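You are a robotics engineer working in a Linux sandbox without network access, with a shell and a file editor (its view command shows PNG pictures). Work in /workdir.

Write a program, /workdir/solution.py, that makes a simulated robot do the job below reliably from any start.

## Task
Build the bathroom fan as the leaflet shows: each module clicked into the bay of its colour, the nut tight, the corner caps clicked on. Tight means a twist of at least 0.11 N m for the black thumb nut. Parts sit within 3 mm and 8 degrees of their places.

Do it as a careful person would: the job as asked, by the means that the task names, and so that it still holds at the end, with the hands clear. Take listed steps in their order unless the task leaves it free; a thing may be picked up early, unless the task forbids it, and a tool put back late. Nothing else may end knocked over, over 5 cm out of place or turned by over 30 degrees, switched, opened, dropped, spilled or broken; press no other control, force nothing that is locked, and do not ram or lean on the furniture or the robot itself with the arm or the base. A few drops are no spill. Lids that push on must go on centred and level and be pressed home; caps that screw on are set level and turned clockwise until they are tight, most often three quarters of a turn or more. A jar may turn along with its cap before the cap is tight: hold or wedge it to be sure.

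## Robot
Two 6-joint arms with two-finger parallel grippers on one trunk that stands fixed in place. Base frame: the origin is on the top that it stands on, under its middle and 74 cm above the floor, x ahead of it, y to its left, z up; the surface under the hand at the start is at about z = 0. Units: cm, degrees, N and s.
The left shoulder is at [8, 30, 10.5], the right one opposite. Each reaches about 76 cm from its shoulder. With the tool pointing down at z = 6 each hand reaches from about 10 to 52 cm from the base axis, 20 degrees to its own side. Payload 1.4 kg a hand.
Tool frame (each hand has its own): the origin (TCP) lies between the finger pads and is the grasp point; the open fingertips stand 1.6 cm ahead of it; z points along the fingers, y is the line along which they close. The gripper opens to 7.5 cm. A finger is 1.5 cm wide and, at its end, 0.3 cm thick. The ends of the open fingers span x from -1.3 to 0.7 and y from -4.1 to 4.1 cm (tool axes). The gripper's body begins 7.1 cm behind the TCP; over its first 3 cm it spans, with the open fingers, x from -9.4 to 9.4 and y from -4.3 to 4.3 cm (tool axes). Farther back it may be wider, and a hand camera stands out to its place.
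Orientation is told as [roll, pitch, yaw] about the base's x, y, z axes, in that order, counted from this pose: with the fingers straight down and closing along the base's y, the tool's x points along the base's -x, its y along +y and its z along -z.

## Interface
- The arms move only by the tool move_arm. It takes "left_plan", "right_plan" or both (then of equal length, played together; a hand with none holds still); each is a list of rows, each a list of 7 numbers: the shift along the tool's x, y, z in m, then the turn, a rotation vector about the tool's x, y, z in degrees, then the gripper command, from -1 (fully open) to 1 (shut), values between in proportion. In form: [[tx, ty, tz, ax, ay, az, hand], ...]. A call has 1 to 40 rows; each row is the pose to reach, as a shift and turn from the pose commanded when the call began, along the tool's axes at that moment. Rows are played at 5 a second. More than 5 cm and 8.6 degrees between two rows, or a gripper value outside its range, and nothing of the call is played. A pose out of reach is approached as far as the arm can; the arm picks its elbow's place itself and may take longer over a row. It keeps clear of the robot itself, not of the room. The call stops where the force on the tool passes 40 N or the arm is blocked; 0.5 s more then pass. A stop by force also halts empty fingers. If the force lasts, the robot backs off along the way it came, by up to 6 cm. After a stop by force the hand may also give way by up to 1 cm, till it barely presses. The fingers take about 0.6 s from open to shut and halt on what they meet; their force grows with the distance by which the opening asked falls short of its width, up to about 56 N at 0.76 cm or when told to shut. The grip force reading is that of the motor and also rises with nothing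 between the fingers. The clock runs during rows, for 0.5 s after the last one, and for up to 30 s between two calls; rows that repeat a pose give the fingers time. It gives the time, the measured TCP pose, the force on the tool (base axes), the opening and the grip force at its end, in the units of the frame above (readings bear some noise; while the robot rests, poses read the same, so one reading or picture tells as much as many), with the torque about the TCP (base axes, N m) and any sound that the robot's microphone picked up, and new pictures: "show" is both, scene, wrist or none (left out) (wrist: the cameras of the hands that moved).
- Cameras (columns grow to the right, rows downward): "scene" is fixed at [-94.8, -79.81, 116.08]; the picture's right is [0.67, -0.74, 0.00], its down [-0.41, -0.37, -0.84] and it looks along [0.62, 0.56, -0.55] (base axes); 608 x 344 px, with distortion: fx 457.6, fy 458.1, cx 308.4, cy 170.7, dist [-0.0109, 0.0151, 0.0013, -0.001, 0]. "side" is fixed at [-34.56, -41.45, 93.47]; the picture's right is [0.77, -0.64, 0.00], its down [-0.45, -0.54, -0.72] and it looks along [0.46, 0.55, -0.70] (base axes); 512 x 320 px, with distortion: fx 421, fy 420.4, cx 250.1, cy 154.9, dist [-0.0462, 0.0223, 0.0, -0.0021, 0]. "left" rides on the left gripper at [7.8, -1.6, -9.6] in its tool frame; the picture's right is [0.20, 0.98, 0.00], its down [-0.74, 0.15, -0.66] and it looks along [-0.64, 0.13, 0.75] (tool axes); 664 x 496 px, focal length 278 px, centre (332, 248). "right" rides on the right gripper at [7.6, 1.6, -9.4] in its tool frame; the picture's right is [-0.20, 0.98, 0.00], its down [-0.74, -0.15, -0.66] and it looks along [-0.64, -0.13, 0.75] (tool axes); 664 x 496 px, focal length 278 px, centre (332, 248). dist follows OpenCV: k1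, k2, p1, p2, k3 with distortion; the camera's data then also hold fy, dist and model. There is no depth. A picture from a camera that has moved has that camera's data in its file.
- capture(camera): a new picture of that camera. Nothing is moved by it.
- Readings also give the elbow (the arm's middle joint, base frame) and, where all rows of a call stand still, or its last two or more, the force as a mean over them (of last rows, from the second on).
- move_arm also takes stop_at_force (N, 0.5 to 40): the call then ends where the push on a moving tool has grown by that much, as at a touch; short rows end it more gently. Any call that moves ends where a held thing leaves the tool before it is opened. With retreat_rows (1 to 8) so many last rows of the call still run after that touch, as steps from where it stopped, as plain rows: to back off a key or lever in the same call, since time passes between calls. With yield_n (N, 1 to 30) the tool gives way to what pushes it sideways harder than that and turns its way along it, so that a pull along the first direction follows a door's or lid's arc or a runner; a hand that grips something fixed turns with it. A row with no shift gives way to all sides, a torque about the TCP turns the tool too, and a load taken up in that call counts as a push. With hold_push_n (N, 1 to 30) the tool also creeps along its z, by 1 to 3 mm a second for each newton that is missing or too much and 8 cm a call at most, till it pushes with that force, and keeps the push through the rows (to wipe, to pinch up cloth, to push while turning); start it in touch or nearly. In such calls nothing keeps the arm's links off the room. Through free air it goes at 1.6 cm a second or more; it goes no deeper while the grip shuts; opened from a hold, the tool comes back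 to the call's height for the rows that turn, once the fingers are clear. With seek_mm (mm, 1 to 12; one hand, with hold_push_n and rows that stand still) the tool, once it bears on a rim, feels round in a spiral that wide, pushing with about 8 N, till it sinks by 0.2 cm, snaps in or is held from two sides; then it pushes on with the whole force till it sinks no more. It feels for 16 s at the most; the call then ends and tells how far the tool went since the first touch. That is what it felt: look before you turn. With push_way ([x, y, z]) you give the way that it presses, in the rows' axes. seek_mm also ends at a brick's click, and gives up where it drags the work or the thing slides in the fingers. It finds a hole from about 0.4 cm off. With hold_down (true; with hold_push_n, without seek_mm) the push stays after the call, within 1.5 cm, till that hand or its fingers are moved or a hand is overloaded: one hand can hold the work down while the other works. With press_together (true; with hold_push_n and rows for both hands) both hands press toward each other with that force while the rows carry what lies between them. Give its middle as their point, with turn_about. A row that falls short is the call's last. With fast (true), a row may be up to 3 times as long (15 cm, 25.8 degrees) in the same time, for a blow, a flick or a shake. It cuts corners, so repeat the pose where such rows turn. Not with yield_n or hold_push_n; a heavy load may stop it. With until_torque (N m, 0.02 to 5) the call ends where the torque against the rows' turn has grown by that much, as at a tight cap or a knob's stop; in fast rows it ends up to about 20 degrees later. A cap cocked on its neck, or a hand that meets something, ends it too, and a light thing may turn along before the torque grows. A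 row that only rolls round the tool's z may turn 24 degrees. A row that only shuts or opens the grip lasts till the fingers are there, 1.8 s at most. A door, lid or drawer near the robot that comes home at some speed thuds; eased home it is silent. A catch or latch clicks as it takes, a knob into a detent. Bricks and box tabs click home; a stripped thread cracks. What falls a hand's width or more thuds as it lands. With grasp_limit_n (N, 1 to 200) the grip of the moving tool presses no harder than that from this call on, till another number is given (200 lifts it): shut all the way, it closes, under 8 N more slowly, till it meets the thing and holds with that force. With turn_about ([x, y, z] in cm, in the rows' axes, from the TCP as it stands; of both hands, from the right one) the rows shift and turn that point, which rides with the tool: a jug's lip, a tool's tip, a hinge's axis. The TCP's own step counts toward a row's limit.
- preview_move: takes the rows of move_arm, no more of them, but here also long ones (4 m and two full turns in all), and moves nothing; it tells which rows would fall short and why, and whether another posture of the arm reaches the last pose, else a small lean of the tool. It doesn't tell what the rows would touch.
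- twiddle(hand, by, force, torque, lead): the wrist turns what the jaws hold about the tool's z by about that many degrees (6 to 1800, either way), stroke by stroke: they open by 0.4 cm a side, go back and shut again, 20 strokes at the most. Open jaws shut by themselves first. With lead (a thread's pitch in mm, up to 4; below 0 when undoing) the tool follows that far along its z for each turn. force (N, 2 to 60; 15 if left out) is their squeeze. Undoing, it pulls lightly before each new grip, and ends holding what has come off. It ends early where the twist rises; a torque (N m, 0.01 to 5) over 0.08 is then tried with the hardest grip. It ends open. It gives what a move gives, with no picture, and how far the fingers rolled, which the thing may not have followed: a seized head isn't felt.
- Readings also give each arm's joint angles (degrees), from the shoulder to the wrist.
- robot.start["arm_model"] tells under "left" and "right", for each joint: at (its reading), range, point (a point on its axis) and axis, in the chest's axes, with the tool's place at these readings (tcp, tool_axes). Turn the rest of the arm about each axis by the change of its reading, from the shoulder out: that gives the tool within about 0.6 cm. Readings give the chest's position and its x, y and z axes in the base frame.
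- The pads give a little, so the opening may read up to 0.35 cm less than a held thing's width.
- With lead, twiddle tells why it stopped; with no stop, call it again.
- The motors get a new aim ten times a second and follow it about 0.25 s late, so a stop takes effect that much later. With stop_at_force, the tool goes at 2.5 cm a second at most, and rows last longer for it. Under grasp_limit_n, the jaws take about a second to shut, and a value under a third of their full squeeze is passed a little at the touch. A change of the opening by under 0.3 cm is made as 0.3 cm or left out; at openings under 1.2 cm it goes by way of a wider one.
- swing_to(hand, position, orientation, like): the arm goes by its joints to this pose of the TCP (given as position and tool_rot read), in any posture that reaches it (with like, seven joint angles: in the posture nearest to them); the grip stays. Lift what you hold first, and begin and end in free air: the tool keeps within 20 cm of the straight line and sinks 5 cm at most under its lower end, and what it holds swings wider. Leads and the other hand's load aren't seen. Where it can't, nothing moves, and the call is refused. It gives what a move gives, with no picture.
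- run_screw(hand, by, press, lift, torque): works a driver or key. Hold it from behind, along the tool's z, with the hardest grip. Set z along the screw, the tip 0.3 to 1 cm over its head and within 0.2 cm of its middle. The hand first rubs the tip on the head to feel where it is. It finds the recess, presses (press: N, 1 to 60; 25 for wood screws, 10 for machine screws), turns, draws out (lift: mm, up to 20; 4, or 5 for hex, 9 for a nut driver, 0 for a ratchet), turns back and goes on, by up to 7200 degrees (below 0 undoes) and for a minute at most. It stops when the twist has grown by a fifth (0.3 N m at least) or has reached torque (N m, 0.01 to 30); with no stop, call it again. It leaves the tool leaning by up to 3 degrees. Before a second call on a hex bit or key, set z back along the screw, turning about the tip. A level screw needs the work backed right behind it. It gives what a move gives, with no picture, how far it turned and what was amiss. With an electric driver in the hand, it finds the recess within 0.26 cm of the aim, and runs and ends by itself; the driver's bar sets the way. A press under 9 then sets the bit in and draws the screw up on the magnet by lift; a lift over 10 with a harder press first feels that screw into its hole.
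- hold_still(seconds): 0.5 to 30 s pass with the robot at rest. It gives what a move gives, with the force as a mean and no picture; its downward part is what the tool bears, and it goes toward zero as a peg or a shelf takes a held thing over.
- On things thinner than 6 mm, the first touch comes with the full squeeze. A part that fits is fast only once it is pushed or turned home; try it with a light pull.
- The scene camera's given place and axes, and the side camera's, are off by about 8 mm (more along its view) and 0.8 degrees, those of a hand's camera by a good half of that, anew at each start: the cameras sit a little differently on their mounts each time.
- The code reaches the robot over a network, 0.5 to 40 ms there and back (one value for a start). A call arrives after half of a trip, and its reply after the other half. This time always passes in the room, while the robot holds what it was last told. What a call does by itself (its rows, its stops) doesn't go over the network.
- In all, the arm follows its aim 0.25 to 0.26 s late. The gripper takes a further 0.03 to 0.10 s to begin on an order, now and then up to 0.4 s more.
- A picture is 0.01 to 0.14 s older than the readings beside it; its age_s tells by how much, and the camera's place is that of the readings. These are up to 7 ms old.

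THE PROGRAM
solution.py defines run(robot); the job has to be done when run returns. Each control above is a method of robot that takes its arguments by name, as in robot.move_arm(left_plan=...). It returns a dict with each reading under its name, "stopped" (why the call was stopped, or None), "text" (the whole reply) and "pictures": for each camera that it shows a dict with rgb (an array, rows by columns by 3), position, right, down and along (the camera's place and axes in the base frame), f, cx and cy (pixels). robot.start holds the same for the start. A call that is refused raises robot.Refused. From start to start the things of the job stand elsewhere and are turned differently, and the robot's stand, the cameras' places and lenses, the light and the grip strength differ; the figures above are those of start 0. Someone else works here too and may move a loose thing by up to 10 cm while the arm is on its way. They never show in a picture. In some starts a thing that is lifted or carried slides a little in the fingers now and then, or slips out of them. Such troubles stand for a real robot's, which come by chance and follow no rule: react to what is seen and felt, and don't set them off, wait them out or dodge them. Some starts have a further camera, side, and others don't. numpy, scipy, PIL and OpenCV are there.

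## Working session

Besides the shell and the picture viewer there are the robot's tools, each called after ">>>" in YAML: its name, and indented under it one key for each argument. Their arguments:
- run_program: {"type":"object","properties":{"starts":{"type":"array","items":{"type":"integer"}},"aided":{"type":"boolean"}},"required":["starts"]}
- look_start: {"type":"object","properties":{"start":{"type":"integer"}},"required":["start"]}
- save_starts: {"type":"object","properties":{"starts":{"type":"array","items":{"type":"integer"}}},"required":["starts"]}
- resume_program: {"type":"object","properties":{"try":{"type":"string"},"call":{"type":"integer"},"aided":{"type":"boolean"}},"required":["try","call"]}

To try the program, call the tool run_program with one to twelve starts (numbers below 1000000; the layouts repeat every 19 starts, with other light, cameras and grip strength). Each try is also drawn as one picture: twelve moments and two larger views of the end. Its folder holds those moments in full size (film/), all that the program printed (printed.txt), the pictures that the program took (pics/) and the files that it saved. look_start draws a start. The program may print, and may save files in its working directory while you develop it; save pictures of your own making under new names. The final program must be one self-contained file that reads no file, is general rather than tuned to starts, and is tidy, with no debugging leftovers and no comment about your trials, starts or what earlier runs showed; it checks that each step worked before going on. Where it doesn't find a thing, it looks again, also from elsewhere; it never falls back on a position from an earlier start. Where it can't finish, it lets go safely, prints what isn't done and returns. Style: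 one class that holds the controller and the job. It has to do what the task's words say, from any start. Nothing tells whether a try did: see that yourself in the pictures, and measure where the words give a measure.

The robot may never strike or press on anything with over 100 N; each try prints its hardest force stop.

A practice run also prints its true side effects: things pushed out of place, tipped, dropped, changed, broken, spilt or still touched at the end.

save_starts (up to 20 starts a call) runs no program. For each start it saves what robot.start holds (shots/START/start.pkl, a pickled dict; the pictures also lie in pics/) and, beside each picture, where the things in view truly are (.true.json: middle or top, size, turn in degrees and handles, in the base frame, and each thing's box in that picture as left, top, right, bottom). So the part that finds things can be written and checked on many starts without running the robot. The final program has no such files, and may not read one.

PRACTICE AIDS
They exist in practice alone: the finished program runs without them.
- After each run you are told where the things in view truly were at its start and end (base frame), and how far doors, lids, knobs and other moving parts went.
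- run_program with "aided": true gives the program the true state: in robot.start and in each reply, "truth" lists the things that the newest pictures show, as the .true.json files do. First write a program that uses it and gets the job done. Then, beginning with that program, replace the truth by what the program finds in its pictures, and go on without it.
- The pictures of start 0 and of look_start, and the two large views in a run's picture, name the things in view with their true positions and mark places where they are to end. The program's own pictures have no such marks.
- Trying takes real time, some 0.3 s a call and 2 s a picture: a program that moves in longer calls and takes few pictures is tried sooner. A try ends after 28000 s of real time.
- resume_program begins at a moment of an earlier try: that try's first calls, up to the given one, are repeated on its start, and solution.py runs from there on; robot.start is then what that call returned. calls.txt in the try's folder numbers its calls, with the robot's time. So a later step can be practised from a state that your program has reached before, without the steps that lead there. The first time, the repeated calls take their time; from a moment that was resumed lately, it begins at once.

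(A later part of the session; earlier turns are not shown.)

```bash
cd /workdir && cat src/b_arm.py
```

```text
    # ------------------------------------------------------------------ the arms' geometry

    def describe_arm(self, name, number):
        start = self.robot.start
        model, chest = start["arm_model"][name], np.array(start["chest position"])
        side = 1 if name == "left" else -1
        signs = np.array([-side, 1, 1, 1, side, side])
        limits = (np.delete(model["range"], 2, 0) - np.array([0, 0, 0, 0, 90, 0])[:, None]) * signs[:, None]
        arm = Record(name=name, side=side, limits=np.sort(limits, 1), grip=-1.0, load=None,
                     base=shift(*(chest + [*model["point"][0][:2], 0]).round(1)), trim=np.zeros(6),
                     unknowns=slice(3 + number * len(ARM_DOUBT), 3 + (number + 1) * len(ARM_DOUBT)),
                     fingers=[], gain=None)
        picture = start["pictures"][name]
        arm.mount = np.linalg.inv(self.read_pose(arm, start)) @ self.stated_camera(picture)
        self.take_readings(arm, start)
        arm.command, arm.home, arm.lookouts = arm.posture, arm.posture[0], self.lookouts(arm)
        return arm

    @staticmethod
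    def stated_camera(picture):
        pose = shift(*picture["position"])
        axes = np.transpose([picture["right"], picture["down"], picture["along"]])
        pose[:3, :3] = Rotation.from_matrix(axes).as_matrix()
        return pose

    @staticmethod
    def read_pose(arm, reply):
        roll, pitch, yaw = reply[arm.name + "_tool_rot"]
        return (shift(*reply[arm.name + "_position"]) @ turn("z", yaw) @ turn("y", pitch) @ turn("x", roll)
                @ FINGERS_DOWN)

    def take_readings(self, arm, reply):
        arm.posture = self.joints_for(np.linalg.inv(arm.base) @ self.read_pose(arm, reply))
        arm.width = reply[arm.name + "_width"]

    @staticmethod
    def chain(base, angles):
        """The frames of the six joints and of the tool."""
        a = np.moveaxis(angles, -1, 0)
        frames = [base @ turn("z", a[0])]
        for step in (shift(x=2.0) @ turn("y", a[1]), shift(z=UPPER_ARM) @ turn("y", a[2]),
                     shift(FOREARM[0], 0, FOREARM[1]) @ turn("y", a[3] - 180),
                     shift(z=-WRIST) @ turn("x", a[4]), turn("z", a[5]), FINGERS_DOWN @ shift(*TOOL)):
            frames.append(frames[-1] @ step)
        return frames

    @staticmethod
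    def joints_for(pose):
        """The joint angles for tool poses told from the arm's base; NaN beyond its reach."""
        wrist = pose[..., :3, 3] - pose[..., :3, :3] @ TOOL
        bearing = np.degrees(np.arctan2(wrist[..., 1], wrist[..., 0]))
        rest = turn("z", -bearing) @ pose @ FINGERS_DOWN
        pitch = np.arctan2(rest[..., 0, 2], rest[..., 2, 2])
        out = np.hypot(wrist[..., 0], wrist[..., 1]) - 2.0 + WRIST * np.sin(pitch)
        up = wrist[..., 2] + WRIST * np.cos(pitch)
        forearm = np.hypot(*FOREARM)
        cosine = (out ** 2 + up ** 2 - UPPER_ARM ** 2 - forearm ** 2) / (2 * UPPER_ARM * forearm)
        bend = np.arccos(np.where(np.abs(cosine) < 1, cosine, np.nan))
        shoulder = np.arctan2(out, up) - np.arctan2(forearm * np.sin(bend), UPPER_ARM + forearm * cosine)
        elbow = bend + np.arctan2(-FOREARM[0], FOREARM[1])
        others = [shoulder, elbow, pitch + np.pi - shoulder - elbow, np.arcsin(np.clip(-rest[..., 1, 2], -1, 1)),
                  np.arctan2(rest[..., 1, 0], rest[..., 1, 1])]
        return np.stack([bearing, *np.degrees(others)], -1)

    @staticmethod
    def levers(posture):
        """How far the weight hangs out from shoulder, elbow and wrist, counted from a middling posture."""
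        shoulder, elbow, wrist = np.moveaxis(np.radians(np.cumsum(posture[..., 1:4], -1)), -1, 0)
        hand, forearm = np.sin(wrist), np.sin(elbow - 0.24) - 1
        return np.stack([np.sin(shoulder) + 0.7 * forearm + 0.2 * hand, forearm + 0.3 * hand, hand], -1)

    def true_base(self, arm):
        return twisted(arm.base, np.r_[self.estimate[arm.unknowns][:5], 0])

    def joint_errors(self, arm, posture):
        known = self.estimate[arm.unknowns]
        errors = np.zeros_like(posture) + known[5:11]
        errors[..., 1:4] += known[11:14] * self.levers(posture)
        return errors

    def frames(self, arm, posture):
        """Where the joints and the tool truly are at these readings."""
        return self.chain(self.true_base(arm), posture + self.joint_errors(arm, posture))

    def tool(self, arm, posture=None):
        return self.frames(arm, arm.posture if posture is None else posture)[-1]

    def true_mount(self, arm):
        return twisted(arm.mount, self.estimate[arm.unknowns][14:])

    def posture_for(self, arm, pose):
        angles = self.joints_for(np.linalg.inv(self.true_base(arm)) @ pose)
        return angles - self.joint_errors(arm, angles - self.joint_errors(arm, angles))

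    @staticmethod
    def leeway(arm, posture):
        """The least angle by which a joint stays off its end."""
        spare = np.minimum(posture - arm.limits[:, 0], arm.limits[:, 1] - posture).min(-1)
        return np.nan_to_num(spare, nan=-90.0)

    def jacobian(self, arm, posture, point):
        frames = self.frames(arm, posture)[:6]
        axes = [frame[:3, k] for frame, k in zip(frames, (2, 1, 1, 1, 0, 2))]
        return hinge_twists(axes, np.array([frame[:3, 3] for frame in frames]), point)

    def bearing(self, arm, point):
        return np.degrees(np.arctan2(point[1] - arm.base[1, 3], point[0] - arm.base[0, 3]))

    def other(self, arm):
        return self.arms[self.arms[0] is arm]

    # ------------------------------------------------------------------ moving

    def play(self, arm, postures, look=False):
        """Sends the arm through the postures, one a row, and gives the last reply with all that was heard."""
        postures, heard = np.array(postures), ""
        while len(postures):
            rows = np.linalg.inv(self.chain(arm.base, arm.command)[-1]) @ self.chain(arm.base, postures[:40])[-1]
            spins = Rotation.from_matrix(rows[:, :3, :3]).as_rotvec(degrees=True)
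            count = max(1, int(np.cumprod(np.linalg.norm(spins, axis=1) < 100).sum()))
            plan = np.c_[rows[:, :3, 3] / 100, spins, np.full(len(rows), arm.grip)][:count]
            last = count == len(postures)
            reply = self.robot.move_arm(**{arm.name + "_plan": plan.tolist()},
                                        show="wrist" if look and last else "none")
            self.take_readings(arm, reply)
            heard += reply["text"]
            arm.command, postures = postures[count - 1], postures[count:]
            if reply["stopped"] or "out of reach" in reply["text"]:
                self.realign(arm, reply)
                break
        reply["halted"] = bool(reply["stopped"]) or "out of reach" in reply["text"]
        reply["clicked"] = "click" in heard
        return reply

    def realign(self, arm, reply):
        """Makes the commanded pose known again, as the pose that the arm is in."""
        arm.command = arm.posture
        if "commanded pose is now the measured" not in reply["text"]:
            try:
                self.take_readings(arm, self.robot.swing_to(
                    hand=arm.name, position=reply[arm.name + "_position"],
                    orientation=reply[arm.name + "_tool_rot"], like=reply[arm.name + "_joint angles"]))
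            except self.robot.Refused:
                pass

    def in_rows(self, arm, path, stride=4.0):
        """The path through these postures cut into rows of at most that stride (one, or one for each leg)."""
        path = np.array(path)
        poses = self.chain(arm.base, path)[-1]
        far = np.linalg.norm(np.diff(poses[:, :3, 3], axis=0), axis=1)
        spin = np.degrees(Rotation.from_matrix(poses[1:, :3, :3] @ np.swapaxes(poses[:-1, :3, :3], 1, 2)).magnitude())
        swing = np.abs(np.diff(path, axis=0)).max(1)
        time = np.r_[0, np.cumsum(np.max([far, spin * 0.58, swing * 0.45], 0) / stride + 1e-6)]
        marks = np.linspace(0, time[-1], int(np.ceil(time[-1])) + 1)[1:]
        return list(np.stack([np.interp(marks, time, joint) for joint in path.T], 1))

    def straight(self, arm, start, end):
        """Postures along the straight line between two postures' tool poses."""
        first = self.tool(arm, start)
        twist = twist_between(first, self.tool(arm, end))
        path = self.posture_for(arm, np.array([twisted(first, twist * k) for k in np.linspace(0, 1, 9)]))
        path = np.where(np.isnan(path), np.linspace(start, end, 9), path)
        return self.within_limits(arm, path)

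    @staticmethod
    def within_limits(arm, postures):
        return np.clip(postures, arm.limits[:, 0] + 2.2, arm.limits[:, 1] - 2.2)

    def quiver(self, arm, posture, point):
        """A small rocking about a point that stirs every joint, and so frees it of its friction."""
        jacobian = self.jacobian(arm, posture, point)
        options = np.array([(1, *signs) for signs in itertools.product((1, -1), repeat=5)]) * [.8, 1, 1, 1, 1, 1]
        best = options[np.argmin(np.linalg.norm(options @ jacobian[:3].T, axis=1))]
        return best - np.linalg.pinv(jacobian[:3]) @ jacobian[:3] @ best

    def glide(self, arm, pose, stride=1.5, rocks=0, look=False):
        """Takes the tool straight to a pose; with rocks, it dies down there so that friction leaves no error."""
        goal = self.posture_for(arm, pose)
        if self.leeway(arm, goal) < -3:
            raise self.Setback("a pose is out of reach")
        goal = self.within_limits(arm, goal + arm.trim)
        rows = self.in_rows(arm, [arm.command, *self.straight(arm, arm.command, goal)], stride)
        quiver = self.quiver(arm, goal, pose[:3, 3] + pose[:3, 2])
        rows += [goal + quiver * 1.4 * (1 - k / rocks) * (-1) ** k for k in range(rocks)] + [goal]
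        reply = self.play(arm, self.within_limits(arm, np.array(rows)), look)
        if rocks and not reply["halted"]:
            lag = goal - arm.posture
            if np.abs(lag).max() < 1.2:
                arm.trim += 0.5 * (lag - arm.trim)
        return reply

    def settle(self, arm, pose, within, tries=4):
        """Brings the fingertips to rest within so much, sideways, of where they are at that pose."""
        for _ in range(tries):
            if self.glide(arm, pose, rocks=10)["halted"]:
                raise self.Setback("the hand was stopped")
            miss = (self.tool(arm) - pose)[:3] @ [0, 0, 1.5, 1]
            if np.hypot(*miss[:2]) < within and abs(miss[2]) < 0.12:
                break
        return np.linalg.norm(miss)

    def set_opening(self, arm, width):
        arm.grip = float(np.clip(1 - 2 * width / FULL_OPENING, -1, 1))
        return self.play(arm, [arm.command] * 2)

    # ------------------------------------------------------------------ keeping clear

    def obstacles(self, without=()):
        """Rows of (x, y, heading, half x, half y, radius, top) for all that is known to stand on the table."""
        rows = [(0, 0, 0, 0, 0, 5.6, 7.0), (-1, 0, 0, 0, 0, 4.4, 70.0)]
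        rows += [(*arm.base[:2, 3], 0, 3.6, 10.0, 0, 0.3) for arm in self.arms]
        for thing in self.parts + [self.housing]:
            if thing.pose is not None and not any(thing is other for other in without):
                for x, y, *size, top in BLOCKS[thing.kind]:
                    centre = thing.pose @ [x, y, top, 1]
                    rows.append((*centre[:2], heading(thing.pose), *size, centre[2]))
        return np.array(rows)

    @staticmethod
    def block_distance(blocks, points):
        x, y, angle, half_x, half_y, radius, top = blocks.T.astype(np.float32)
        points = points.astype(np.float32)
        dx, dy = points[..., :1] - x, points[..., 1:2] - y
        cos, sin = np.cos(np.radians(angle)), np.sin(np.radians(angle))
        u, v = np.abs(dx * cos + dy * sin) - half_x, np.abs(dy * cos - dx * sin) - half_y
        beside = np.hypot(np.maximum(u, 0), np.maximum(v, 0)) + np.minimum(np.maximum(u, v), 0) - radius
        above = points[..., 2:] - top
        outside = np.hypot(np.maximum(beside, 0), np.maximum(above, 0))
        return (outside + np.minimum(np.maximum(beside, above), 0)).min(-1)

    def link_balls(self, frames):
        centres = [carried(frames[int(ball[0])], ball[None, 1:4]) for ball in LINK_BALLS]
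        return np.concatenate(centres, -2), LINK_BALLS[:, 4]

    @staticmethod
    def hand_balls(arm):
        return np.vstack([HAND_BALLS, np.r_[arm.mount[:3, 3] - 0.9 * arm.mount[:3, 2], 2.3]])

    @staticmethod
    def load_balls(kind):
        """Points on the outside of a held part, as balls of no size."""
        points = np.vstack([block_corners(block) for block in BLOCKS[kind]])
        if kind == "grille":
            points = np.vstack([points, np.stack(grid(span(8, 1.2), span(8, 1.2), [0.0]), 1)])
        else:
            points = points[::3] if len(points) > 8 else points
        return np.c_[points, np.zeros(len(points))]

    def clearance(self, arm, postures, width, without=(), load=None):
        """For each posture, the room that the fingers have, the load, and the rest of the arm.

        "wary" is the room left if the unexplored parts of the table were sheer walls.
        """
        frames = self.frames(arm, postures)
        finger = FINGER_BALLS + [0, width / 2, 0, 0]
        held = np.zeros((0, 4)) if load is None else self.load_balls(load.part.kind)
        if load is not None:
            held[:, :3] = carried(load.pose, held[:, :3])
        on_tool = np.vstack([finger, finger * [1, -1, 1, 1], held, self.hand_balls(arm)])
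        links, link_sizes = self.link_balls(frames)
        centres = np.concatenate([carried(frames[-1], on_tool[:, :3]), links], 1)
        sizes = np.r_[on_tool[:, 3], link_sizes]
        fingers, body = 2 * len(finger), 2 * len(finger) + len(held)

        partner = self.other(arm)
        partner_frames = self.frames(partner, partner.posture)
        others, other_sizes = self.link_balls(partner_frames)
        partner_hand = np.array([[-4.4, 0, -11, 6.5], [-1, 0, -3.5, 6.5], [7, 0, -10, 4.5]])
        others = np.vstack([others, carried(partner_frames[-1], partner_hand[:, :3]), partner.base[:3, 3] - [0, 0, 3]])
        other_sizes = np.r_[other_sizes, partner_hand[:, 3], 6.0] + 1.5
        apart = (np.linalg.norm(centres[:, :, None] - others, axis=-1) - other_sizes).min(-1)

        sheer, sloped = self.unexplored_distance(centres)
        room = np.min([self.block_distance(self.obstacles(without), centres), sloped, apart], 0)
        if self.housing.pose is not None:
            in_well = WELL - np.linalg.norm(centres[..., :2] - self.housing.pose[:2, 3], axis=-1)
            inside = (in_well > 0) & (centres[..., 2] < PLATE + 1)
            room[inside] = np.hypot(in_well, np.maximum(centres[..., 2] - PLATE, 0))[inside]
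        hand = slice(0, len(on_tool))
        trunk = np.array([(*arm.base[:2, 3], 0, 0, 0, 4.6, 14.0)])
        own = np.linalg.norm(centres[:, hand, None] - links[:, None, :3], axis=-1) - link_sizes[:3]
        room[:, hand] = np.min([room[:, hand], self.block_distance(trunk, centres[:, hand]), own.min(-1)], 0)
        room, floor = room - sizes, centres[..., 2] - sizes
        return Record(fingers=room[:, :fingers].min(1), body=np.minimum(room, floor)[:, body:].min(1),
                      all=np.minimum(room, floor).min(1), wary=(sheer - sizes).min(1))

    def in_plane(self, arm, out, up, least_tilt):
        """Shoulder, elbow and wrist angles for a TCP so far out and up, the hand tilted forward as need be."""
        tilts = np.asarray(least_tilt)[..., None] + np.arange(0, 75, 3)
        postures = self.joints_for(shift(np.asarray(out)[..., None], 0, np.asarray(up)[..., None] - arm.base[2, 3])
                                   @ turn("y", -tilts) @ FINGERS_DOWN)
        postures[np.abs(postures[..., 0]) > 1] = np.nan
        first = np.argmax(self.leeway(arm, postures) > 5, -1)
        return np.take_along_axis(postures, first[..., None, None], -2)[..., 0, 1:4]

    def raised(self, arm, posture, height, reach):
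        """A posture like that one with the hand at least so high and at most so far out."""
        out, _, up = self.chain(shift(z=arm.base[2, 3]), posture * [0, 1, 1, 1, 0, 0])[-1][:3, 3]
        bends = self.in_plane(arm, min(out, reach), max(up, height), (180 - posture[1:4].sum()) / 2)
        result = np.r_[posture[0], bends, posture[4:]]
        return result if self.leeway(arm, result) > 0 else posture

    def route(self, arm, goal):
        """The clearest of the short ways to a posture, in fine steps, and the room at each step."""
        start, best = arm.command, None
        width = max(arm.width, FULL_OPENING * (1 - arm.grip) / 2)
        without = [arm.load.part] if arm.load else []
        ways = [[]]
        for reach, height in itertools.product((99, 36, 26), (8, 12, 16, 21, 27, 34)):
            first, last = (self.raised(arm, end, height, reach) for end in (start, goal))
            if reach == 99:
                ways.append([first, last])
            else:
                ways.append([self.raised(arm, start, height, 99), first, last, self.raised(arm, goal, height, 99)])
        for vias in ways:
            corners = [start, *vias, goal]
            path = np.vstack([np.linspace(a, b, 2 + int(np.abs(b - a).max() / 1.8))
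                              for a, b in zip(corners, corners[1:])])
            room = self.clearance(arm, path, width, without, arm.load)
            gone = np.r_[0, np.cumsum(np.abs(np.diff(path, axis=0)).max(1))]
            cost = gone[-1]
            for have, weight in ((room.all, 500), (room.wary, 12)):
                wanted = np.minimum(2.0, np.minimum(have[0] + 0.12 * gone, have[-1] + 0.12 * (gone[-1] - gone)))
                cost += weight * np.max(wanted - have)
            safe = room.all.min() > min(0.5, room.all[0] - 0.25, room.all[-1] - 0.25)
            if safe and (best is None or cost < best.cost):
                best = Record(cost=cost, path=path, room=room.all)
                if cost < gone[-1] + 20:
                    break
        return best

    def allowed(self, arm, postures):
        """Whether the robot's own check lets the arm through these postures."""
        postures = np.array(postures)[np.unique(np.linspace(0, len(postures) - 1, 40).round().astype(int))]
        rows = np.linalg.inv(self.chain(arm.base, arm.command)[-1]) @ self.chain(arm.base, postures)[-1]
        spins = Rotation.from_matrix(rows[:, :3, :3]).as_rotvec(degrees=True)
        plan = np.c_[rows[:, :3, 3] / 100, spins, np.full(len(rows), arm.grip)]
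        try:
            return "fall short" not in self.robot.preview_move(**{arm.name + "_plan": plan.tolist()})["text"]
        except self.robot.Refused:
            return True

    def travel(self, arm, goal, then=(), look=False):
        """Goes to a posture if a clear way leads there and on through the postures "then"; else gives None."""
        way = self.route(arm, goal)
        if way is None:
            return None
        rows = self.in_rows(arm, way.path, np.clip(0.6 + 0.8 * way.room[1:], 1.4, 4.0)) + [goal]
        if not self.allowed(arm, rows + list(then)):
            return None
        reply = self.play(arm, rows, look)
        if reply["halted"]:
            raise self.Setback("the arm was stopped on its way")
        return reply


    def tuck(self, arm):
        """Draws an arm up and in, on the bearing that it had at the start, where it is out of the way."""
        posture = np.r_[arm.home, self.in_plane(arm, 23.0, 31.0, 0.0), 0, 0]
        if np.abs(posture - arm.command).max() > 1:
            self.travel(arm, posture)
```

```bash
cd /workdir && cat src/c_see.py
```

```text
    # ------------------------------------------------------------------ fitting shapes to pictures

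    def view_of(self, arm, reply):
        """A hand camera's picture with the readings that go with it."""
        picture = reply["pictures"][arm.name]
        rgb = np.asarray(picture["rgb"], np.float32)
        return self.placed(Record(arm=arm, posture=arm.posture, width=arm.width, load=arm.load, f=picture["f"],
                                  centre=np.array([picture["cx"], picture["cy"]]) - 0.5, rgb=rgb, image=self.vivid(rgb)))

    @staticmethod
    def vivid(rgb):
        """The picture with its shadows lifted and its colours made stronger, so that faint edges show."""
        lifted = 255 * (rgb / 255) ** 0.7
        return 2 * lifted - lifted.mean(2, keepdims=True)

    def placed(self, view):
        view.tool = self.tool(view.arm, view.posture)
        view.camera = view.tool @ self.true_mount(view.arm)
        return view

    def look(self, arm):
        return self.view_of(arm, self.robot.capture(camera=arm.name))

    @staticmethod
    def pixels(view, points):
        inside = (points - view.camera[:3, 3]) @ view.camera[:3, :3]
        return view.f * inside[..., :2] / np.maximum(inside[..., 2:], 0.01) + view.centre

    @staticmethod
    def sample(image, pixels):
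        flat = pixels.reshape(-1, 2).astype(np.float32)
        rows = np.resize(flat, (-(-len(flat) // 1000), 1000, 2))
        values = cv2.remap(image, rows, None, cv2.INTER_LINEAR, borderMode=cv2.BORDER_REPLICATE)
        return values.reshape((-1,) + image.shape[2:])[:len(flat)].reshape(pixels.shape[:-1] + image.shape[2:])

    @staticmethod
    def in_frame(view, pixels, margin=3):
        return ((pixels > margin) & (pixels < np.array(view.image.shape[1::-1]) - 1 - margin)).all(-1)

    @staticmethod
    def drum_edges(eye, radius, top, rims, sign=0):
        """The edges of an upright cylinder; its far rim, near rim and foot, if given, have radii of their own."""
        facing, across = np.arctan2(eye[1], eye[0]), np.arccos(min(radius / np.hypot(*eye[:2]), 0.9))
        edges = [arc([0, 0, top], rims[0], 24, sign, facing + np.pi, np.pi - across),
                 arc([0, 0, top], rims[1], 12, 0, facing, across)]
        edges += [arc([0, 0, 0], foot, 14, sign, facing, 0.9 * across) for foot in rims[2:]]
        for side in (1, -1) if across > 0.7 else ():
            x, y = radius * np.cos(facing + side * across), radius * np.sin(facing + side * across)
            edges.append(line([x, y, top - 1.3], [x, y, top], 4, side * sign))
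        return edges

    @staticmethod
    def box_edges(eye, centre, half, top, sign=0, chamfer=0.0):
        """The outline of a box."""
        edges = []
        upper, lower = list(sides(centre, half, top)), list(sides(centre, half - chamfer, 0))
        facing = [(eye - start) @ outward > 0 for start, _, outward in upper]
        for k in range(4):
            start, end, _ = lower[k] if facing[k] else upper[k]
            edges.append(line(start, end, int(4 * np.linalg.norm(end - start)) + 2, sign))
            if facing[k] != facing[k - 1]:
                edges.append(line(lower[k][0], upper[k][0], 4, sign if facing[k - 1] else -sign, 0.25))
        return edges

    @staticmethod
    def past_drum(eye, points, radius, top):
        """Which points beside an upright cylinder the eye sees past it."""
        way = points + (eye - points) * np.linspace(0, 1, 12)[:, None, None] * (top - points[:, 2:]) / (eye[2] - points[:, 2:])
        return (np.hypot(way[..., 0], way[..., 1]) > radius).all(0)

    def motor_edges(self, eye):
        facing, across = np.arctan2(eye[1], eye[0]), np.arccos(min(2.06 / np.hypot(*eye[:2]), 0.9))
        edges = self.drum_edges(eye, 2.08, 3.55, (1.99, 2.02, 2.06))
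        edges += [arc([0, 0, z], 2.07, 16, 0, facing, 0.85 * across) for z in COPPER_BAND]
        for side in (1, -1):
            lug = np.vstack(self.box_edges(eye, np.array([side * LUG.middle, 0]), LUG.half, LUG.top, 1))
            edges.append(lug[self.past_drum(eye, lug[:, :3], 2.0, 3.6)])
        return edges

    def housing_edges(self, eye):
        edges = [line(start, end, 26, -1, 0.2) for start, end, _ in sides(0, 8, PLATE)]
        fitted = [part.kind for part in self.parts if part.fitted]
        for name, centre in BAYS.items():
            half = np.array(KINDS[name].half)
            for (start, end, outward), (outer_start, outer_end, _) in zip(sides(centre, half + 0.035, BAY_WALL),
                                                                          sides(centre, half + 0.224, BAY_WALL)):
                towards = (eye - start) @ outward
                if towards < -0.5:
                    edges.append(line(outer_start, outer_end, 5, -1))
                if name not in fitted and towards > 0.5:
                    edges.append(line(start, end, 8, 1, 0.2))
                elif name not in fitted:
                    edges.append(line(start - [0, 0, 0.47], end - [0, 0, 0.47], 4, 1, 0.35))
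        facing = np.arctan2(eye[1], eye[0])
        edges.append(arc([0, 0, PLATE], 4.6, 30, 1, facing, 1.4))
        if "motor" not in fitted:
            deep = np.vstack([arc([0, 0, 1.03], 4.6, 24, 1, facing + np.pi, 1.2)]
                             + [arc([0, 0, CUP_RIM], radius, 16, sign, middle, 1.25)
                                for radius, sign in ((2.44, -1), (2.11, 1)) for middle in (np.pi / 2, -np.pi / 2)])
            at_rim = eye + (deep[:, :3] - eye) * (eye[2] - PLATE) / (eye[2] - deep[:, 2:3])
            edges.append(deep[np.hypot(at_rim[:, 0], at_rim[:, 1]) < 4.45])
        return edges

    @staticmethod
    def grille_edges(eye):
        edges = [line(start, end, 20, -1, 0.1) for start, end, outward in sides(0, 8, GRILLE_FACE)
                 if (eye - start) @ outward < 0]
        edges += [line(start, end, 10, 0, 0.1) for start, end, outward in sides(0, 8, GRILLE_FACE)
                  if (eye - start) @ outward >= 0]
        for half, sign in ((5.15, 1), (4.65, -1), (4.2, 1), (3.75, -1), (3.3, 1), (2.85, -1)):
            for start, end, outward in sides(0, half, GRILLE_FACE):
                if sign * (eye - start) @ outward > 0:
                    middle = (start + end) / 2
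                    edges += [line(start, middle, 5, sign, 0.2), line(middle, end, 5, sign, 0.2)]
        return edges

    def edges(self, kind, eye):
        """Samples on the edges that a thing shows to an eye placed so in the thing's own frame."""
        if kind == "housing":
            return np.vstack(self.housing_edges(eye))
        if kind == "grille":
            return np.vstack(self.grille_edges(eye))
        if kind == "motor":
            return np.vstack(self.motor_edges(eye))
        if kind == "impeller":
            near = np.arctan2(eye[1], eye[0])
            return np.vstack(self.drum_edges(eye, 1.62, 2.4, (1.6, 1.6))
                             + [arc([0, 0, 2.4], 0.465, 7, 1, near, 1.4), arc([0, 0, 2.4], 0.37, 7, 1, near + np.pi, 1.4)])
        if kind == "nut":
            return np.vstack(self.drum_edges(eye, 1.1, 1.4, (1.07, 1.065, 1.01), 1))
        if kind == "cap":
            return np.vstack(self.drum_edges(eye, 0.775, 1.4, (0.758, 0.773, 0.73)))
        return np.vstack(self.box_edges(eye, 0, np.array(KINDS[kind].half) - 0.025, KINDS[kind].top, int(kind == "black"), 0.03))

    def turned_to_lugs(self, view, pose):
        """The motor's pose, turned so that its lugs lie where the view is darkest."""
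        yaws = np.arange(0, 360, 2.0)
        face = np.stack(grid([2.2, 2.4], [-0.1, 0.1], [0.3, 0.7, 1.1]), 1)
        points = carried(turn("z", yaws), face).reshape(-1, 3)
        seen = self.past_drum(np.linalg.solve(pose, view.camera[:, 3])[:3], points, 2.1, 3.6)
        points = carried(pose, points)
        seen &= self.unhidden(view.camera[:3, 3], points, [hull_planes(carried(view.tool, corners))
                                                           for corners in self.hand_solids(view.width)])
        shade = np.log(self.sample(view.rgb, self.pixels(view, points)).max(1) + 8)
        darkness = np.where(seen, np.median(shade[seen]) - shade - 0.3, 0).reshape(2, len(yaws) // 2, -1).sum((0, 2))
        return pose @ turn("z", yaws[np.argmax(darkness)])

    @staticmethod
    def hand_solids(width):
        """The hand as convex bodies in the tool's frame."""
        (tip, knee, shoulder), back = FINGER_FRONT, FINGER_BACK
        pieces = [[tip, knee, back[0], back[1], back[0] + [0, 0.2, 0], back[1] + [0, 0.5, 0]],
                  [knee, shoulder, back[1], back[3], back[1] + [0, 0.5, 0], back[3] + [0, 2.2, 0],
                   [0.7, 2.5, -7.0], [-5.5, 2.5, -7.0]]]
        solids = [np.stack(grid([-7.8, 0.9], [-4.9, 4.9], [-20.0, -6.1]), 1)]
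        for piece, side in itertools.product(pieces, (1, -1)):
            corners = np.vstack([piece, np.multiply(piece, [1, 0, 1])])
            solids.append((corners + [0, width / 2, 0]) * [1, side, 1])
        return solids

    def screens(self, view, subject):
        """The planes of the convex bodies that may hide a thing in a view."""
        solids = [carried(view.tool, corners) for corners in self.hand_solids(view.width)]
        for thing in self.parts + [self.housing]:
            held = view.load is not None and view.load.part is thing
            pose = view.tool @ view.load.pose if held else thing.pose
            if pose is None or thing is subject or (view.load is not None and view.load.part is subject):
                continue
            if thing is self.housing and subject is not None and subject.fitted:
                continue
            if thing.fitted or held or thing is self.housing or thing.kind in ("motor", "grille"):
                solids += [carried(pose, block_corners(block)) for block in BLOCKS[thing.kind]]
        return [hull_planes(corners) for corners in solids]

    @staticmethod
    def unhidden(eye, points, screens, margin=0.06):
        """Which points the eye sees past all the bodies."""
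        seen, rays = np.ones(len(points), bool), points - eye
        for planes in screens:
            rate = rays @ planes[:, :3].T
            when = (margin - planes[:, :3] @ eye - planes[:, 3]) / np.where(np.abs(rate) < 1e-9, 1e-9, rate)
            enters = np.where(rate < 0, when, -np.inf).max(1)
            leaves = np.where(rate >= 0, when, np.inf).min(1)
            seen &= ~((enters < leaves) & (enters < 1) & (leaves > 0))
        return seen

    def visible_edges(self, view, kind, pose, screens):
        """The edge samples that the view shows, and their share of all."""
        edges = self.edges(kind, np.linalg.solve(pose, view.camera[:, 3])[:3])
        points = carried(pose, edges[:, :3])
        seen = self.in_frame(view, self.pixels(view, points)) & self.unhidden(view.camera[:3, 3], points, screens)
        return edges[seen], seen.mean()

    def projected(self, view, edges, pose):
        """The samples' places in the picture and their normals there."""
        pixels = self.pixels(view, carried(pose, edges[:, :3]))
        along = self.pixels(view, carried(pose, edges[:, :3] + 0.01 * edges[:, 3:6])) - pixels
        along /= np.linalg.norm(along, axis=-1, keepdims=True) + 1e-12
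        return pixels, along[..., ::-1] * [-1, 1]

    @staticmethod
    def pixel_slopes(view, edges, pose, normals):
        """How far each sample moves along its normal for a twist of the pose."""
        points = carried(pose, edges[:, :3])
        inside = (points - view.camera[:3, 3]) @ view.camera[:3, :3]
        slope = np.c_[normals, -(normals * inside[:, :2]).sum(1) / inside[:, 2]] * view.f / inside[:, 2:]
        slope = slope @ view.camera[:3, :3].T
        return np.c_[slope, np.radians(np.cross(points - pose[:3, 3], slope))]

    @staticmethod
    def edge_maps(image, slack):
        """The strength of edges within so many pixels: rising in 16 directions, then either way in 8."""
        smooth = cv2.GaussianBlur(image, (0, 0), 0.9)
        dx, dy = (cv2.Sobel(smooth, -1, k, 1 - k, ksize=1) for k in (1, 0))
        slopes = [dx * float(np.cos(angle)) + dy * float(np.sin(angle)) for angle in np.arange(8) * np.pi / 8]
        sizes = np.sqrt([cv2.transform(slope * slope, np.ones((1, 3))) for slope in slopes])
        strength = np.maximum(sizes - np.roll(sizes, 4, 0), 0)
        strength /= strength + 20
        rising = np.array([cv2.transform(slope, np.ones((1, 3))) >= 0 for slope in slopes])
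        disc = cv2.getStructuringElement(cv2.MORPH_ELLIPSE, (2 * slack + 1,) * 2)
        return np.array([cv2.blur(cv2.dilate(layer, disc), (slack | 1, slack | 1))
                         for layer in (*(strength * rising), *(strength * ~rising), *strength)])

    def best_match(self, view, edges, poses, slack):
        """The one of many poses at which the edges lie best on the picture's."""
        pixels, normals = self.projected(view, edges, poses)
        pixels = np.clip(pixels.round().astype(int), 0, np.array(view.image.shape[1::-1]) - 1)
        low, high = np.maximum(pixels.min((0, 1)) - 4, 0), pixels.max((0, 1)) + 5
        maps = self.edge_maps(view.image[low[1]:high[1], low[0]:high[0]], slack)
        way = np.round(np.arctan2(normals[..., 1], normals[..., 0]) * 8 / np.pi).astype(int) + 8 * (edges[:, 6] < 0)
        layer = np.where(edges[:, 6] == 0, 16 + way % 8, way % 16)
        return poses[np.argmax(maps[layer, pixels[..., 1] - low[1], pixels[..., 0] - low[0]].mean(1))]

    def search(self, view, edges, pose, doubt):
        """Looks for the edges, from coarse to fine, in all directions in which the pose is in doubt."""
        edges = edges[::1 + len(edges) // 120]
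        slopes, root = self.pixel_slopes(view, edges, pose, self.projected(view, edges, pose)[1]), np.linalg.cholesky(doubt)
        _, sizes, axes = np.linalg.svd(slopes @ root / len(edges) ** 0.5, full_matrices=False)
        reach = 2.8 * sizes
        while reach.max() > 1.6:
            step = next(step for step in 1.2 ** np.arange(1, 40) if np.prod(2 * (reach / step).round() + 1) < 6000)
            counts = (reach / step).round()
            offsets = np.stack(grid(*[np.arange(-count, count + 1) for count in counts]), 1) * step / (sizes + 1e-9)
            twists = offsets[np.linalg.norm(offsets, axis=1) < 4.2] @ axes @ root.T
            poses = shift(*(pose[:3, 3] + twists[:, :3]).T)
            poses[:, :3, :3] = Rotation.from_rotvec(twists[:, 3:], degrees=True).as_matrix() @ pose[:3, :3]
            pose, reach = self.best_match(view, edges, poses, int(0.75 * step)), np.minimum(reach, 1.1 * step)
        return pose

    def edge_offsets(self, view, pixels, normals, signs, reach):
        """How far along its normal each sample finds an edge, and that edge's contrast."""
        steps = np.arange(-reach - 1.25, reach + 1.3, 0.5)
        spots = pixels[:, None] + normals[:, None] * steps[:, None]
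        along = (normals[:, ::-1] * [1, -1])[:, None]
        profile = sum(self.sample(view.image, spots + k * along) for k in (-1, -0.33, 0.33, 1)) / 4
        change, steps = profile[:, 3:] - profile[:, :-3], (steps[3:] + steps[:-3]) / 2
        contrast = np.linalg.norm(change, axis=2) * (change.sum(2) * signs[:, None] >= 0)
        before, here, after = contrast[:, :-2], contrast[:, 1:-1], contrast[:, 2:]
        peaks = here * (here >= before) * (here > after)
        pick = np.arange(len(pixels)), np.argmax(peaks * np.exp(-0.5 * (steps[1:-1] / reach) ** 2), 1)
        bend = np.minimum(before[pick] - 2 * here[pick] + after[pick], -1e-6)
        return steps[1:-1][pick[1]] + 0.25 * np.clip((before[pick] - after[pick]) / bend, -2, 2), peaks[pick]

    def refine(self, view, edges, pose, expected, doubt, reaches):
        """Fits a pose to the picture's edges; "doubt" is the covariance of its twist from the expected one."""
        prior = np.linalg.inv(doubt)
        for reach in reaches:
            pixels, normals = self.projected(view, edges, pose)
            offsets, contrast = self.edge_offsets(view, pixels, normals, edges[:, 6], reach)
            jacobian, step = self.pixel_slopes(view, edges, pose, normals), np.zeros(6)
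            for scale in (reach, reach / 2, reach / 3):
                weight = np.clip((contrast - 5) / 25, 0, 1) / (1 + ((offsets - jacobian @ step) / scale) ** 2) ** 2
                information = 4 * (jacobian.T * weight) @ jacobian
                step = np.linalg.solve(information + prior,
                                       4 * jacobian.T @ (weight * offsets) + prior @ twist_between(pose, expected))
            pose = twisted(pose, step)
        agree = (np.abs(offsets - jacobian @ step) < 0.8) & (contrast > 9)
        return Record(pose=pose, information=information, quality=agree.mean(), count=agree.sum(), edges=edges,
                      spread=np.linalg.inv(information + prior), view=view)

    def match(self, view, thing, expected, doubt):
        """The best fit of a thing's shape near its expected pose; None if too little of it is in view."""
        screens, pose = self.screens(view, thing), expected
        for reaches in (None, (3, 2), (1.5, 1.5)):
            edges, share = self.visible_edges(view, thing.kind, pose, screens)
            if len(edges) < 14:
                return None
            if reaches is None:
                pose = self.search(view, edges, pose, doubt)
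            else:
                fit = self.refine(view, edges, pose, expected, doubt, reaches)
                pose, fit.share = fit.pose, share
        return fit

    # ------------------------------------------------------------------ calibration

    def sensitivity(self, view, point):
        """How a point seen in a view moves with the unknowns of its arm, and its doubt from the joints' play."""
        joints = self.jacobian(view.arm, view.posture, point)
        slide, axes = np.eye(6, 3), view.tool[:3, :3]
        full = np.zeros((6, len(self.estimate)))
        full[:, view.arm.unknowns] = np.hstack([
            slide, hinge_twists(np.eye(3)[:2], view.arm.base[:3, 3], point), joints,
            joints[:, 1:4] * self.levers(view.posture), slide @ axes, hinge_twists(axes.T, view.camera[:3, 3], point)])
        return full, (joints * JOINT_PLAY ** 2) @ joints.T + np.diag([0.02] * 3 + [0.05] * 3) ** 2

    def doubt_about(self, view, thing, pose):
        """The covariance of the twist by which a view shows a standing thing off its true pose."""
        slope, play = self.sensitivity(view, pose[:3, 3])
        if thing is self.housing:
            slope[[0, 1, 5], [0, 1, 2]] = -1
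        return slope @ self.covariance @ slope.T + play

    def calibrate(self, fit=None, thing=None):
        """Adds a sighting, and fits the housing's place and the arms' errors to all sightings."""
        if fit is not None:
            distance = np.linalg.norm(fit.pose[:3, 3] - fit.view.camera[:3, 3])
            ray = np.r_[fit.pose[:3, 3] - fit.view.camera[:3, 3], 0, 0, 0] / distance
            noise = np.linalg.inv(fit.information + np.diag([1e-2] * 3 + [1e-3] * 3))
            noise += np.outer(ray, ray) * (0.002 if thing.kind in ("housing", "grille") else 0.015) ** 2 * distance ** 2
            self.sightings.append(Record(view=Record(arm=fit.view.arm, posture=fit.view.posture), thing=thing,
                                         relative=np.linalg.solve(fit.view.camera, fit.pose), noise=noise))
        prior = np.diag(np.r_[[1e-3] * 3, ARM_DOUBT ** -2, ARM_DOUBT ** -2])
        for _ in range(3 if len(self.sightings) < 8 else 1):
            information, pull = prior.copy(), -prior @ np.r_[0, 0, 0, self.estimate[3:]]
            for arm in self.arms:
                mount = slice(arm.unknowns.stop - 6, arm.unknowns.stop)
                for found, weight in arm.fingers:
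                    information[mount, mount] += weight / len(arm.fingers) ** 0.5
                    pull[mount] += weight @ (found - self.estimate[mount]) / len(arm.fingers) ** 0.5
            for sighting in self.sightings:
                pose = self.placed(sighting.view).camera @ sighting.relative
                slope, play = self.sensitivity(sighting.view, pose[:3, 3])
                if sighting.thing is self.housing:
                    slope[[0, 1, 5], [0, 1, 2]] = -1
                    error, rows = twist_between(pose, self.housing.pose), list(range(6))
                else:
                    error = twist_between(pose, shift(z=-pose[2, 3]) @ upright(pose))
                    rows = [2, 3, 4] if sighting.thing.kind == "grille" else [2]
                weight = np.linalg.inv((sighting.noise + play)[np.ix_(rows, rows)])
                if sighting is not self.sightings[-1]:
                    weight /= 1 + error[rows] @ weight @ error[rows] / (4 * len(rows))
                information += slope[rows].T @ weight @ slope[rows]
                pull += slope[rows].T @ weight @ error[rows]
            self.covariance = np.linalg.inv(information)
            self.estimate = self.estimate + self.covariance @ pull
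            if self.housing.pose is not None:
                self.housing.pose = shift(*self.estimate[:2]) @ turn("z", self.estimate[2])
        for part in self.parts:
            if part.fitted:
                part.pose = self.housing.pose @ part.seat

    def measure_fingers(self, view):
        """Finds how the camera sits on the hand from the outline of the wide open fingers."""
        edges = []
        for side in (1, -1):
            front, back = ((points + [0, FULL_OPENING / 2, 0]) * [1, side, 1] for points in (FINGER_FRONT, FINGER_BACK))
            edges += [line(front[0], front[1], 14, -side, 0.1), line(front[1], front[2], 14, -side, 0.1),
                      line(back[0], front[0] - [0, 0.25 * side, 0], 4, -side, 0.25), line(back[1], back[0], 8, -side)]
        edges = np.vstack(edges)
        arm = view.arm
        in_tool = Record(**{**vars(view), "camera": arm.mount})
        at_camera, doubt = shift(*arm.mount[:3, 3]), np.diag(ARM_DOUBT[14:] ** 2)
        edges[:, :3] -= arm.mount[:3, 3]
        fit = self.refine(in_tool, edges, self.search(in_tool, edges, at_camera, 2 * doubt), at_camera, doubt, (3, 2, 1.5))
        if fit.quality > 0.6:
            weight = np.linalg.inv(np.linalg.inv(fit.information + 1e-3 * np.eye(6)) + np.diag([.03] * 3 + [.3] * 3) ** 2)
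            arm.fingers.append((-twist_between(at_camera, fit.pose), weight))
            self.calibrate()
            self.placed(view)
        return fit

    def sight_housing(self, view):
        """Looks for the housing in a view, learns from it, and gives the fit or None."""
        if any(sighting.thing is self.housing for sighting in self.sightings):
            guesses = [(self.housing.pose, 2 * self.doubt_about(view, self.housing, self.housing.pose))]
        else:
            guesses = [(pose, np.diag([0.8, 0.8, 1.5, 2.5, 2.5, 3.0]) ** 2) for pose in self.spot_bays(view)]
        for pose, doubt in guesses:
            fit = self.match(view, self.housing, pose, doubt)
            if fit and fit.quality > 0.65 and fit.count > (60 if self.sightings else 130):
                if not self.sightings:
                    self.housing.pose = shift(*fit.pose[:2, 3]) @ turn("z", heading(fit.pose))
                    self.estimate[:3] = *fit.pose[:2, 3], heading(fit.pose)
                self.calibrate(fit, self.housing)
                return fit
        return None
```

```bash
cd /workdir && cat src/d_find.py src/e_job.py
```

```text
    # ------------------------------------------------------------------ choosing views

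    def lookouts(self, arm, count=12000):
        """A wide choice of postures to take pictures from, and the camera's poses there."""
        low, high = [-140, 14, 7, -12, -35, -110], [140, 56, 36, 35, 35, 110]
        bearing, out, up, tilt, lean, roll = np.random.default_rng(0).uniform(low, high, (count, 6)).T
        bends = np.tile(self.in_plane(arm, *(values[:count // 12] for values in (out, up, tilt))), (12, 1))
        postures = np.c_[bearing, bends, lean, roll]
        return postures[self.leeway(arm, postures) > 4]

    def in_free_view(self, arm, postures, points):
        """For each posture, which of the points the camera sees past the open hand, and from how far."""
        tool = self.tool(arm, postures)
        eye = (tool @ self.true_mount(arm))[:, None, :3, 3]
        rays = (points - eye) @ tool[:, :3, :3]
        ahead, aside = (np.degrees(np.arctan2(sign * rays[..., k], rays[..., 2])) for k, sign in ((0, -1), (1, arm.side)))
        free = (ahead > 4) & (aside > -38) & (aside < 42) & ((ahead < 33) | (ahead < 50) & (np.abs(aside - 8) < 14))
        distance = np.linalg.norm(rays, axis=-1)
        return free & (eye[..., 2] - points[..., 2] > 0.55 * distance), distance

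    def vagueness(self, arm):
        """How far the hand may be from where it is believed to be."""
        return 2.0 / (1 + sum(sighting.view.arm is arm for sighting in self.sightings))

    def view_from(self, arm, postures):
        """Takes a picture from the first of the postures that is clear and within reach; None if none is."""
        for batch in np.array_split(postures[:600], 10):
            if not len(batch):
                break
            room = self.clearance(arm, batch, FULL_OPENING, [arm.load.part] if arm.load else [], arm.load)
            for posture in batch[(room.all > 2 + self.vagueness(arm)) & (room.wary > 1)][:3]:
                reply = self.travel(arm, posture, look=True)
                if reply is not None:
                    return self.view_of(arm, reply)
        return None

    def learn_arm(self, arm, count):
        """Views the housing from the postures that tell the most about the arm's errors."""
        for _ in range(count):
            free, distance = self.in_free_view(arm, arm.lookouts, carried(self.housing.pose, np.array([[0, 0, PLATE]])))
            postures = arm.lookouts[(free & (distance > 14) & (distance < 30))[:, 0]][:200]
            worth = []
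            for posture in postures:
                view = self.placed(Record(arm=arm, posture=posture))
                noise = self.sensitivity(view, self.housing.pose[:3, 3])[1] + np.diag([0.03] * 3 + [0.15] * 3) ** 2
                doubt = self.doubt_about(view, self.housing, self.housing.pose)
                worth.append(np.linalg.slogdet(doubt + noise)[1] - np.linalg.slogdet(noise)[1]
                             - np.abs(posture - arm.posture).max() / 100)
            view = self.view_from(arm, postures[np.argsort(worth)[::-1]])
            if view is None:
                break
            if len(arm.fingers) < 3:
                self.measure_fingers(view)
            self.sight_housing(view)

    # ------------------------------------------------------------------ finding things by their colours

    def overhead(self, view, layers, height, step=1):
        """A picture, or layers made from it, as it falls on the map at that height; zero outside of it."""
        size = step * CELL
        to_world = np.array([[0, size, MAP_CORNER[0]], [size, 0, MAP_CORNER[1]], [0, 0, height], [0, 0, 1]])
        lens = np.array([[view.f, 0, view.centre[0]], [0, view.f, view.centre[1]], [0, 0, 1]])
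        mapping = lens @ np.linalg.inv(view.camera)[:3] @ to_world
        rows, columns = np.indices([count // step for count in MAP_SHAPE], np.float32)
        x, y, depth = np.float32(mapping[:, 0, None, None] * columns + mapping[:, 1, None, None] * rows
                                 + mapping[:, 2, None, None])
        x[depth < 1] = -1e4
        return cv2.remap(layers, x / np.maximum(depth, 1), y / np.maximum(depth, 1), cv2.INTER_LINEAR)

    def spot_bays(self, view):
        """The likeliest poses of the housing, judged by the colours of its bays."""
        found = []
        for height in (-3.0, 0.0, 3.0):
            image = cv2.blur(self.overhead(view, view.rgb, PLATE + height, 2), (2, 2))
            colours = image / (cv2.dilate(image, np.ones((9, 9))) + 10)
            likeness = {name: np.maximum(1 - np.linalg.norm(colours - np.float32(colour), axis=2) / 0.5, 0)
                        * (0.3 if name == "black" else 1) * image.any(2) for name, colour in BAY_COLOURS.items()}
            for yaw in range(0, 360, 6):
                places = carried(turn("z", yaw), np.array([[*BAYS[name], 0] for name in likeness]))[:, :2]
                score = sum(np.roll(layer, -np.round(place / (2 * CELL)).astype(int), (0, 1))
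                            for layer, place in zip(likeness.values(), places))
                best = np.array(np.unravel_index(np.argmax(score), score.shape))
                found.append((score.max(), shift(*(MAP_CORNER + (best - 0.5) * 2 * CELL), height) @ turn("z", yaw)))
        found.sort(key=lambda entry: -entry[0])
        return [pose for score, pose in found[:3] if score > 1.3]
    # ------------------------------------------------------------------ choosing grasps

    @staticmethod
    def grasps(kind):
        """The tool's poses in a part's own frame from which it can be gripped, their tilts and its widths."""
        shape = KINDS[kind]
        yaw, tilt = grid(np.arange(0, 360, 15 if shape.radius else 90), np.arange(-10, 36, 5))
        height = shape.nip + 0.55 * np.cos(np.radians(tilt)) + 0.65 * np.abs(np.sin(np.radians(tilt)))
        poses = shift(z=height) @ turn("z", yaw) @ turn("y", -tilt) @ FINGERS_DOWN @ shift(z=-1.0)
        return poses, tilt, 2 * shape.radius + 2 * np.abs(poses[:, :2, 1]) @ shape.half

    def awkwardness(self, arm, poses, width, heights, part):
        """What it costs to work at these poses and so far above them; infinite where it can't be done."""
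        postures = self.posture_for(arm, poses)
        leeway = np.min([self.leeway(arm, self.posture_for(arm, shift(z=z) @ poses)) for z in (0, *heights)], 0)
        cost = np.full(len(poses), np.inf)
        for opening in np.unique(width):
            ok = (leeway > 2.5) & (width == opening)
            if ok.any():
                room = self.clearance(arm, postures[ok], opening, [part])
                cost[ok] = (np.maximum(9 - leeway[ok], 0) * 0.6 + np.abs(postures[ok, 5]) / 90
                            + np.maximum(0.5 - room.fingers, 0) * 12 + np.maximum(1.5 - room.body, 0) * 5
                            + np.clip(2 - room.wary, 0, 12) * 0.3
                            + np.where((room.fingers < -0.05) | (room.body < 0.2), np.inf, 0))
        return cost

    def carries(self, arm, part, goal, folds):
        """The ways in which an arm can take a part from where it is to a goal, the best first."""
        shape = KINDS[part.kind]
        poses, tilts, widths = self.grasps(part.kind)
        picking = self.awkwardness(arm, part.pose @ poses, widths + 1.4, [1.5], part) + np.abs(tilts) / 6
        picking += 0.5 * (widths - widths.min())
        usable = np.flatnonzero(np.isfinite(picking))
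        ways = []
        for seat in goal @ turn("z", np.arange(folds) * 360 / folds) if len(usable) else []:
            rise = (shape.entry - shape.seat) * (goal[2, 3] > 0.5) + 0.6
            costs = picking[usable] + self.awkwardness(arm, seat @ poses[usable], widths[usable] + 0.8, [rise], part)
            ways += [Record(arm=arm, grasp=poses[k], width=widths[k], goal=seat, cost=cost)
                     for k, cost in zip(usable, costs) if np.isfinite(cost)]
        return sorted(ways, key=lambda way: way.cost)

    def above(self, arm, pose, height):
        """The pose raised by so much, and tilted forward if the arm can't get there otherwise."""
        raised = shift(z=height) @ pose
        sideways = turn("z", self.bearing(arm, pose[:3, 3]))[:3, 1]
        for tilt in range(0, 60, 2):
            result = twisted(raised, np.r_[0, 0, 0, -tilt * sideways])
            if self.leeway(arm, self.posture_for(arm, result)) > 2.5:
                return result
        raise self.Setback("a pose is out of reach")

    # ------------------------------------------------------------------ picking up

    def sight_part(self, view, part, slack):
        """Looks for a loose part within about so far of where it was, and gives the fit or None."""
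        doubt = self.sensitivity(view, part.pose[:3, 3])
        doubt = doubt[0] @ self.covariance @ doubt[0].T + doubt[1]
        doubt = np.diag(np.r_[slack ** 2, slack ** 2, np.diag(doubt)[2:5], (12 * slack) ** 2])
        fit = self.match(view, part, shift(z=-part.pose[2, 3]) @ upright(part.pose), doubt)
        if fit is None or fit.quality < 0.6:
            return None
        relative = np.linalg.solve(view.camera, fit.pose)
        self.calibrate(fit, part)
        part.pose = upright(self.placed(view).camera @ relative)
        return fit

    def sight_load(self, view, slack):
        """Finds how the held part sits in the fingers; gives the fit, or None if it isn't seen there."""
        load = view.arm.load
        axes = np.kron(np.eye(2), view.tool[:3, :3])
        play = np.diag([slack, 0.3 * slack, slack, 3 * slack, 15 * slack, 3 * slack]) ** 2
        doubt = axes @ (load.spread + play) @ axes.T
        fit = self.match(view, load.part, view.tool @ load.pose, doubt)
        if fit is None or fit.quality < 0.55:
            return None
        load.pose, load.spread = np.linalg.solve(view.tool, fit.pose), axes.T @ fit.spread @ axes
        return fit

    def pick(self, part, way):
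        arm = way.arm
        hover = self.above(arm, part.pose @ way.grasp, max(4.0, BLOCKS[part.kind][-1][-1] - KINDS[part.kind].nip))
        below = self.posture_for(arm, part.pose @ way.grasp)
        reply = self.travel(arm, self.posture_for(arm, hover), then=[below], look=True)
        if reply is None:
            return False
        if not self.sight_part(self.view_of(arm, reply), part, 0.6):
            raise self.Setback("the part is gone")
        self.set_opening(arm, way.width + 1.6)
        self.glide(arm, shift(z=1.2) @ part.pose @ way.grasp)
        for _ in range(3):
            reply = self.glide(arm, part.pose @ way.grasp, rocks=8, look=True)
            fit = self.sight_part(self.view_of(arm, reply), part, 0.3)
            if not fit:
                raise self.Setback("the part is gone")
            miss = np.linalg.solve(part.pose @ way.grasp, self.tool(arm))[:3, 3]
            if (np.abs(miss) < [0.15, 0.25, 0.15]).all():
                break
        held = np.linalg.solve(self.tool(arm), part.pose)
        held[:3, 3] -= [0, (held @ [0, 0, KINDS[part.kind].nip + 0.5, 1])[1], 0]
        axes = np.kron(np.eye(2), self.tool(arm)[:3, :3])
        self.set_opening(arm, 0)
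        arm.load = Record(part=part, pose=held, width=arm.width,
                          spread=axes.T @ fit.spread @ axes + np.diag([0.03, 0.08, 0.03, 0.5, 0.5, 2.0]) ** 2)
        reply = self.glide(arm, self.above(arm, self.tool(arm), 3.0), look=True)
        if abs(arm.width - way.width + 0.15) > 0.35 or not self.sight_load(self.view_of(arm, reply), 0.03):
            raise self.Setback("the grasp failed")
        part.pose = None
        return True

    # ------------------------------------------------------------------ putting in

    def push(self, arm, pose, force, rocks=0, swivel=0.0, look=False):
        """Bears straight down with about that force on what stops the tool at that pose, rocking and swivelling."""
        posture = self.posture_for(arm, pose)
        point = (pose @ arm.load.pose)[:3, 3] if arm.load else pose[:3, 3] + 1.5 * pose[:3, 2]
        jacobian = self.jacobian(arm, posture, point)
        goal = posture + arm.trim - np.degrees(np.degrees(jacobian[2]) / 100 * force / STIFFNESS)
        quiver, about = self.quiver(arm, posture, point), np.linalg.lstsq(jacobian, np.eye(6)[5], rcond=1e-3)[0]
        rows = self.in_rows(arm, [arm.command, goal], 0.35)
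        rows = [row + quiver * 0.6 * (-1) ** k * bool(rocks) for k, row in enumerate(rows)]
        for k in range(rocks):
            fading = 1 - k / rocks
            rows.append(goal + quiver * 1.2 * fading * (-1) ** k + about * swivel * fading ** 0.5 * np.sin(k * np.pi / 4))
        return self.play(arm, self.within_limits(arm, np.array(rows + [goal])), look)

    def aim(self, view, goal):
        """The goal's pose as this view shows it, with the held part measured anew."""
        if not self.sight_load(view, 0.03) and not self.sight_load(view, 0.3):
            raise self.Setback("the part is no longer in the fingers")
        fit = self.match(view, self.housing, self.housing.pose, self.doubt_about(view, self.housing, self.housing.pose))
        if fit is None or fit.quality < 0.5:
            return self.housing.pose @ goal
        return fit.pose @ goal

    def line_up(self, arm, seat, height):
        """Holds the part just over its seat, and gives the seat's pose as it is seen from there."""
        target = self.housing.pose @ seat
        for attempt in range(6):
            lift = height + (1.0 if attempt == 0 else 0)
            reply = self.glide(arm, target @ shift(z=lift) @ np.linalg.inv(arm.load.pose), rocks=10, look=True)
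            target = self.aim(self.view_of(arm, reply), seat)
            miss = np.linalg.solve(target, self.tool(arm) @ arm.load.pose)
            self.note("miss", miss[:3, 3], twist_between(np.eye(4), miss)[3:])
            if attempt and np.hypot(*miss[:2, 3]) < 0.06:
                break
        return target
```

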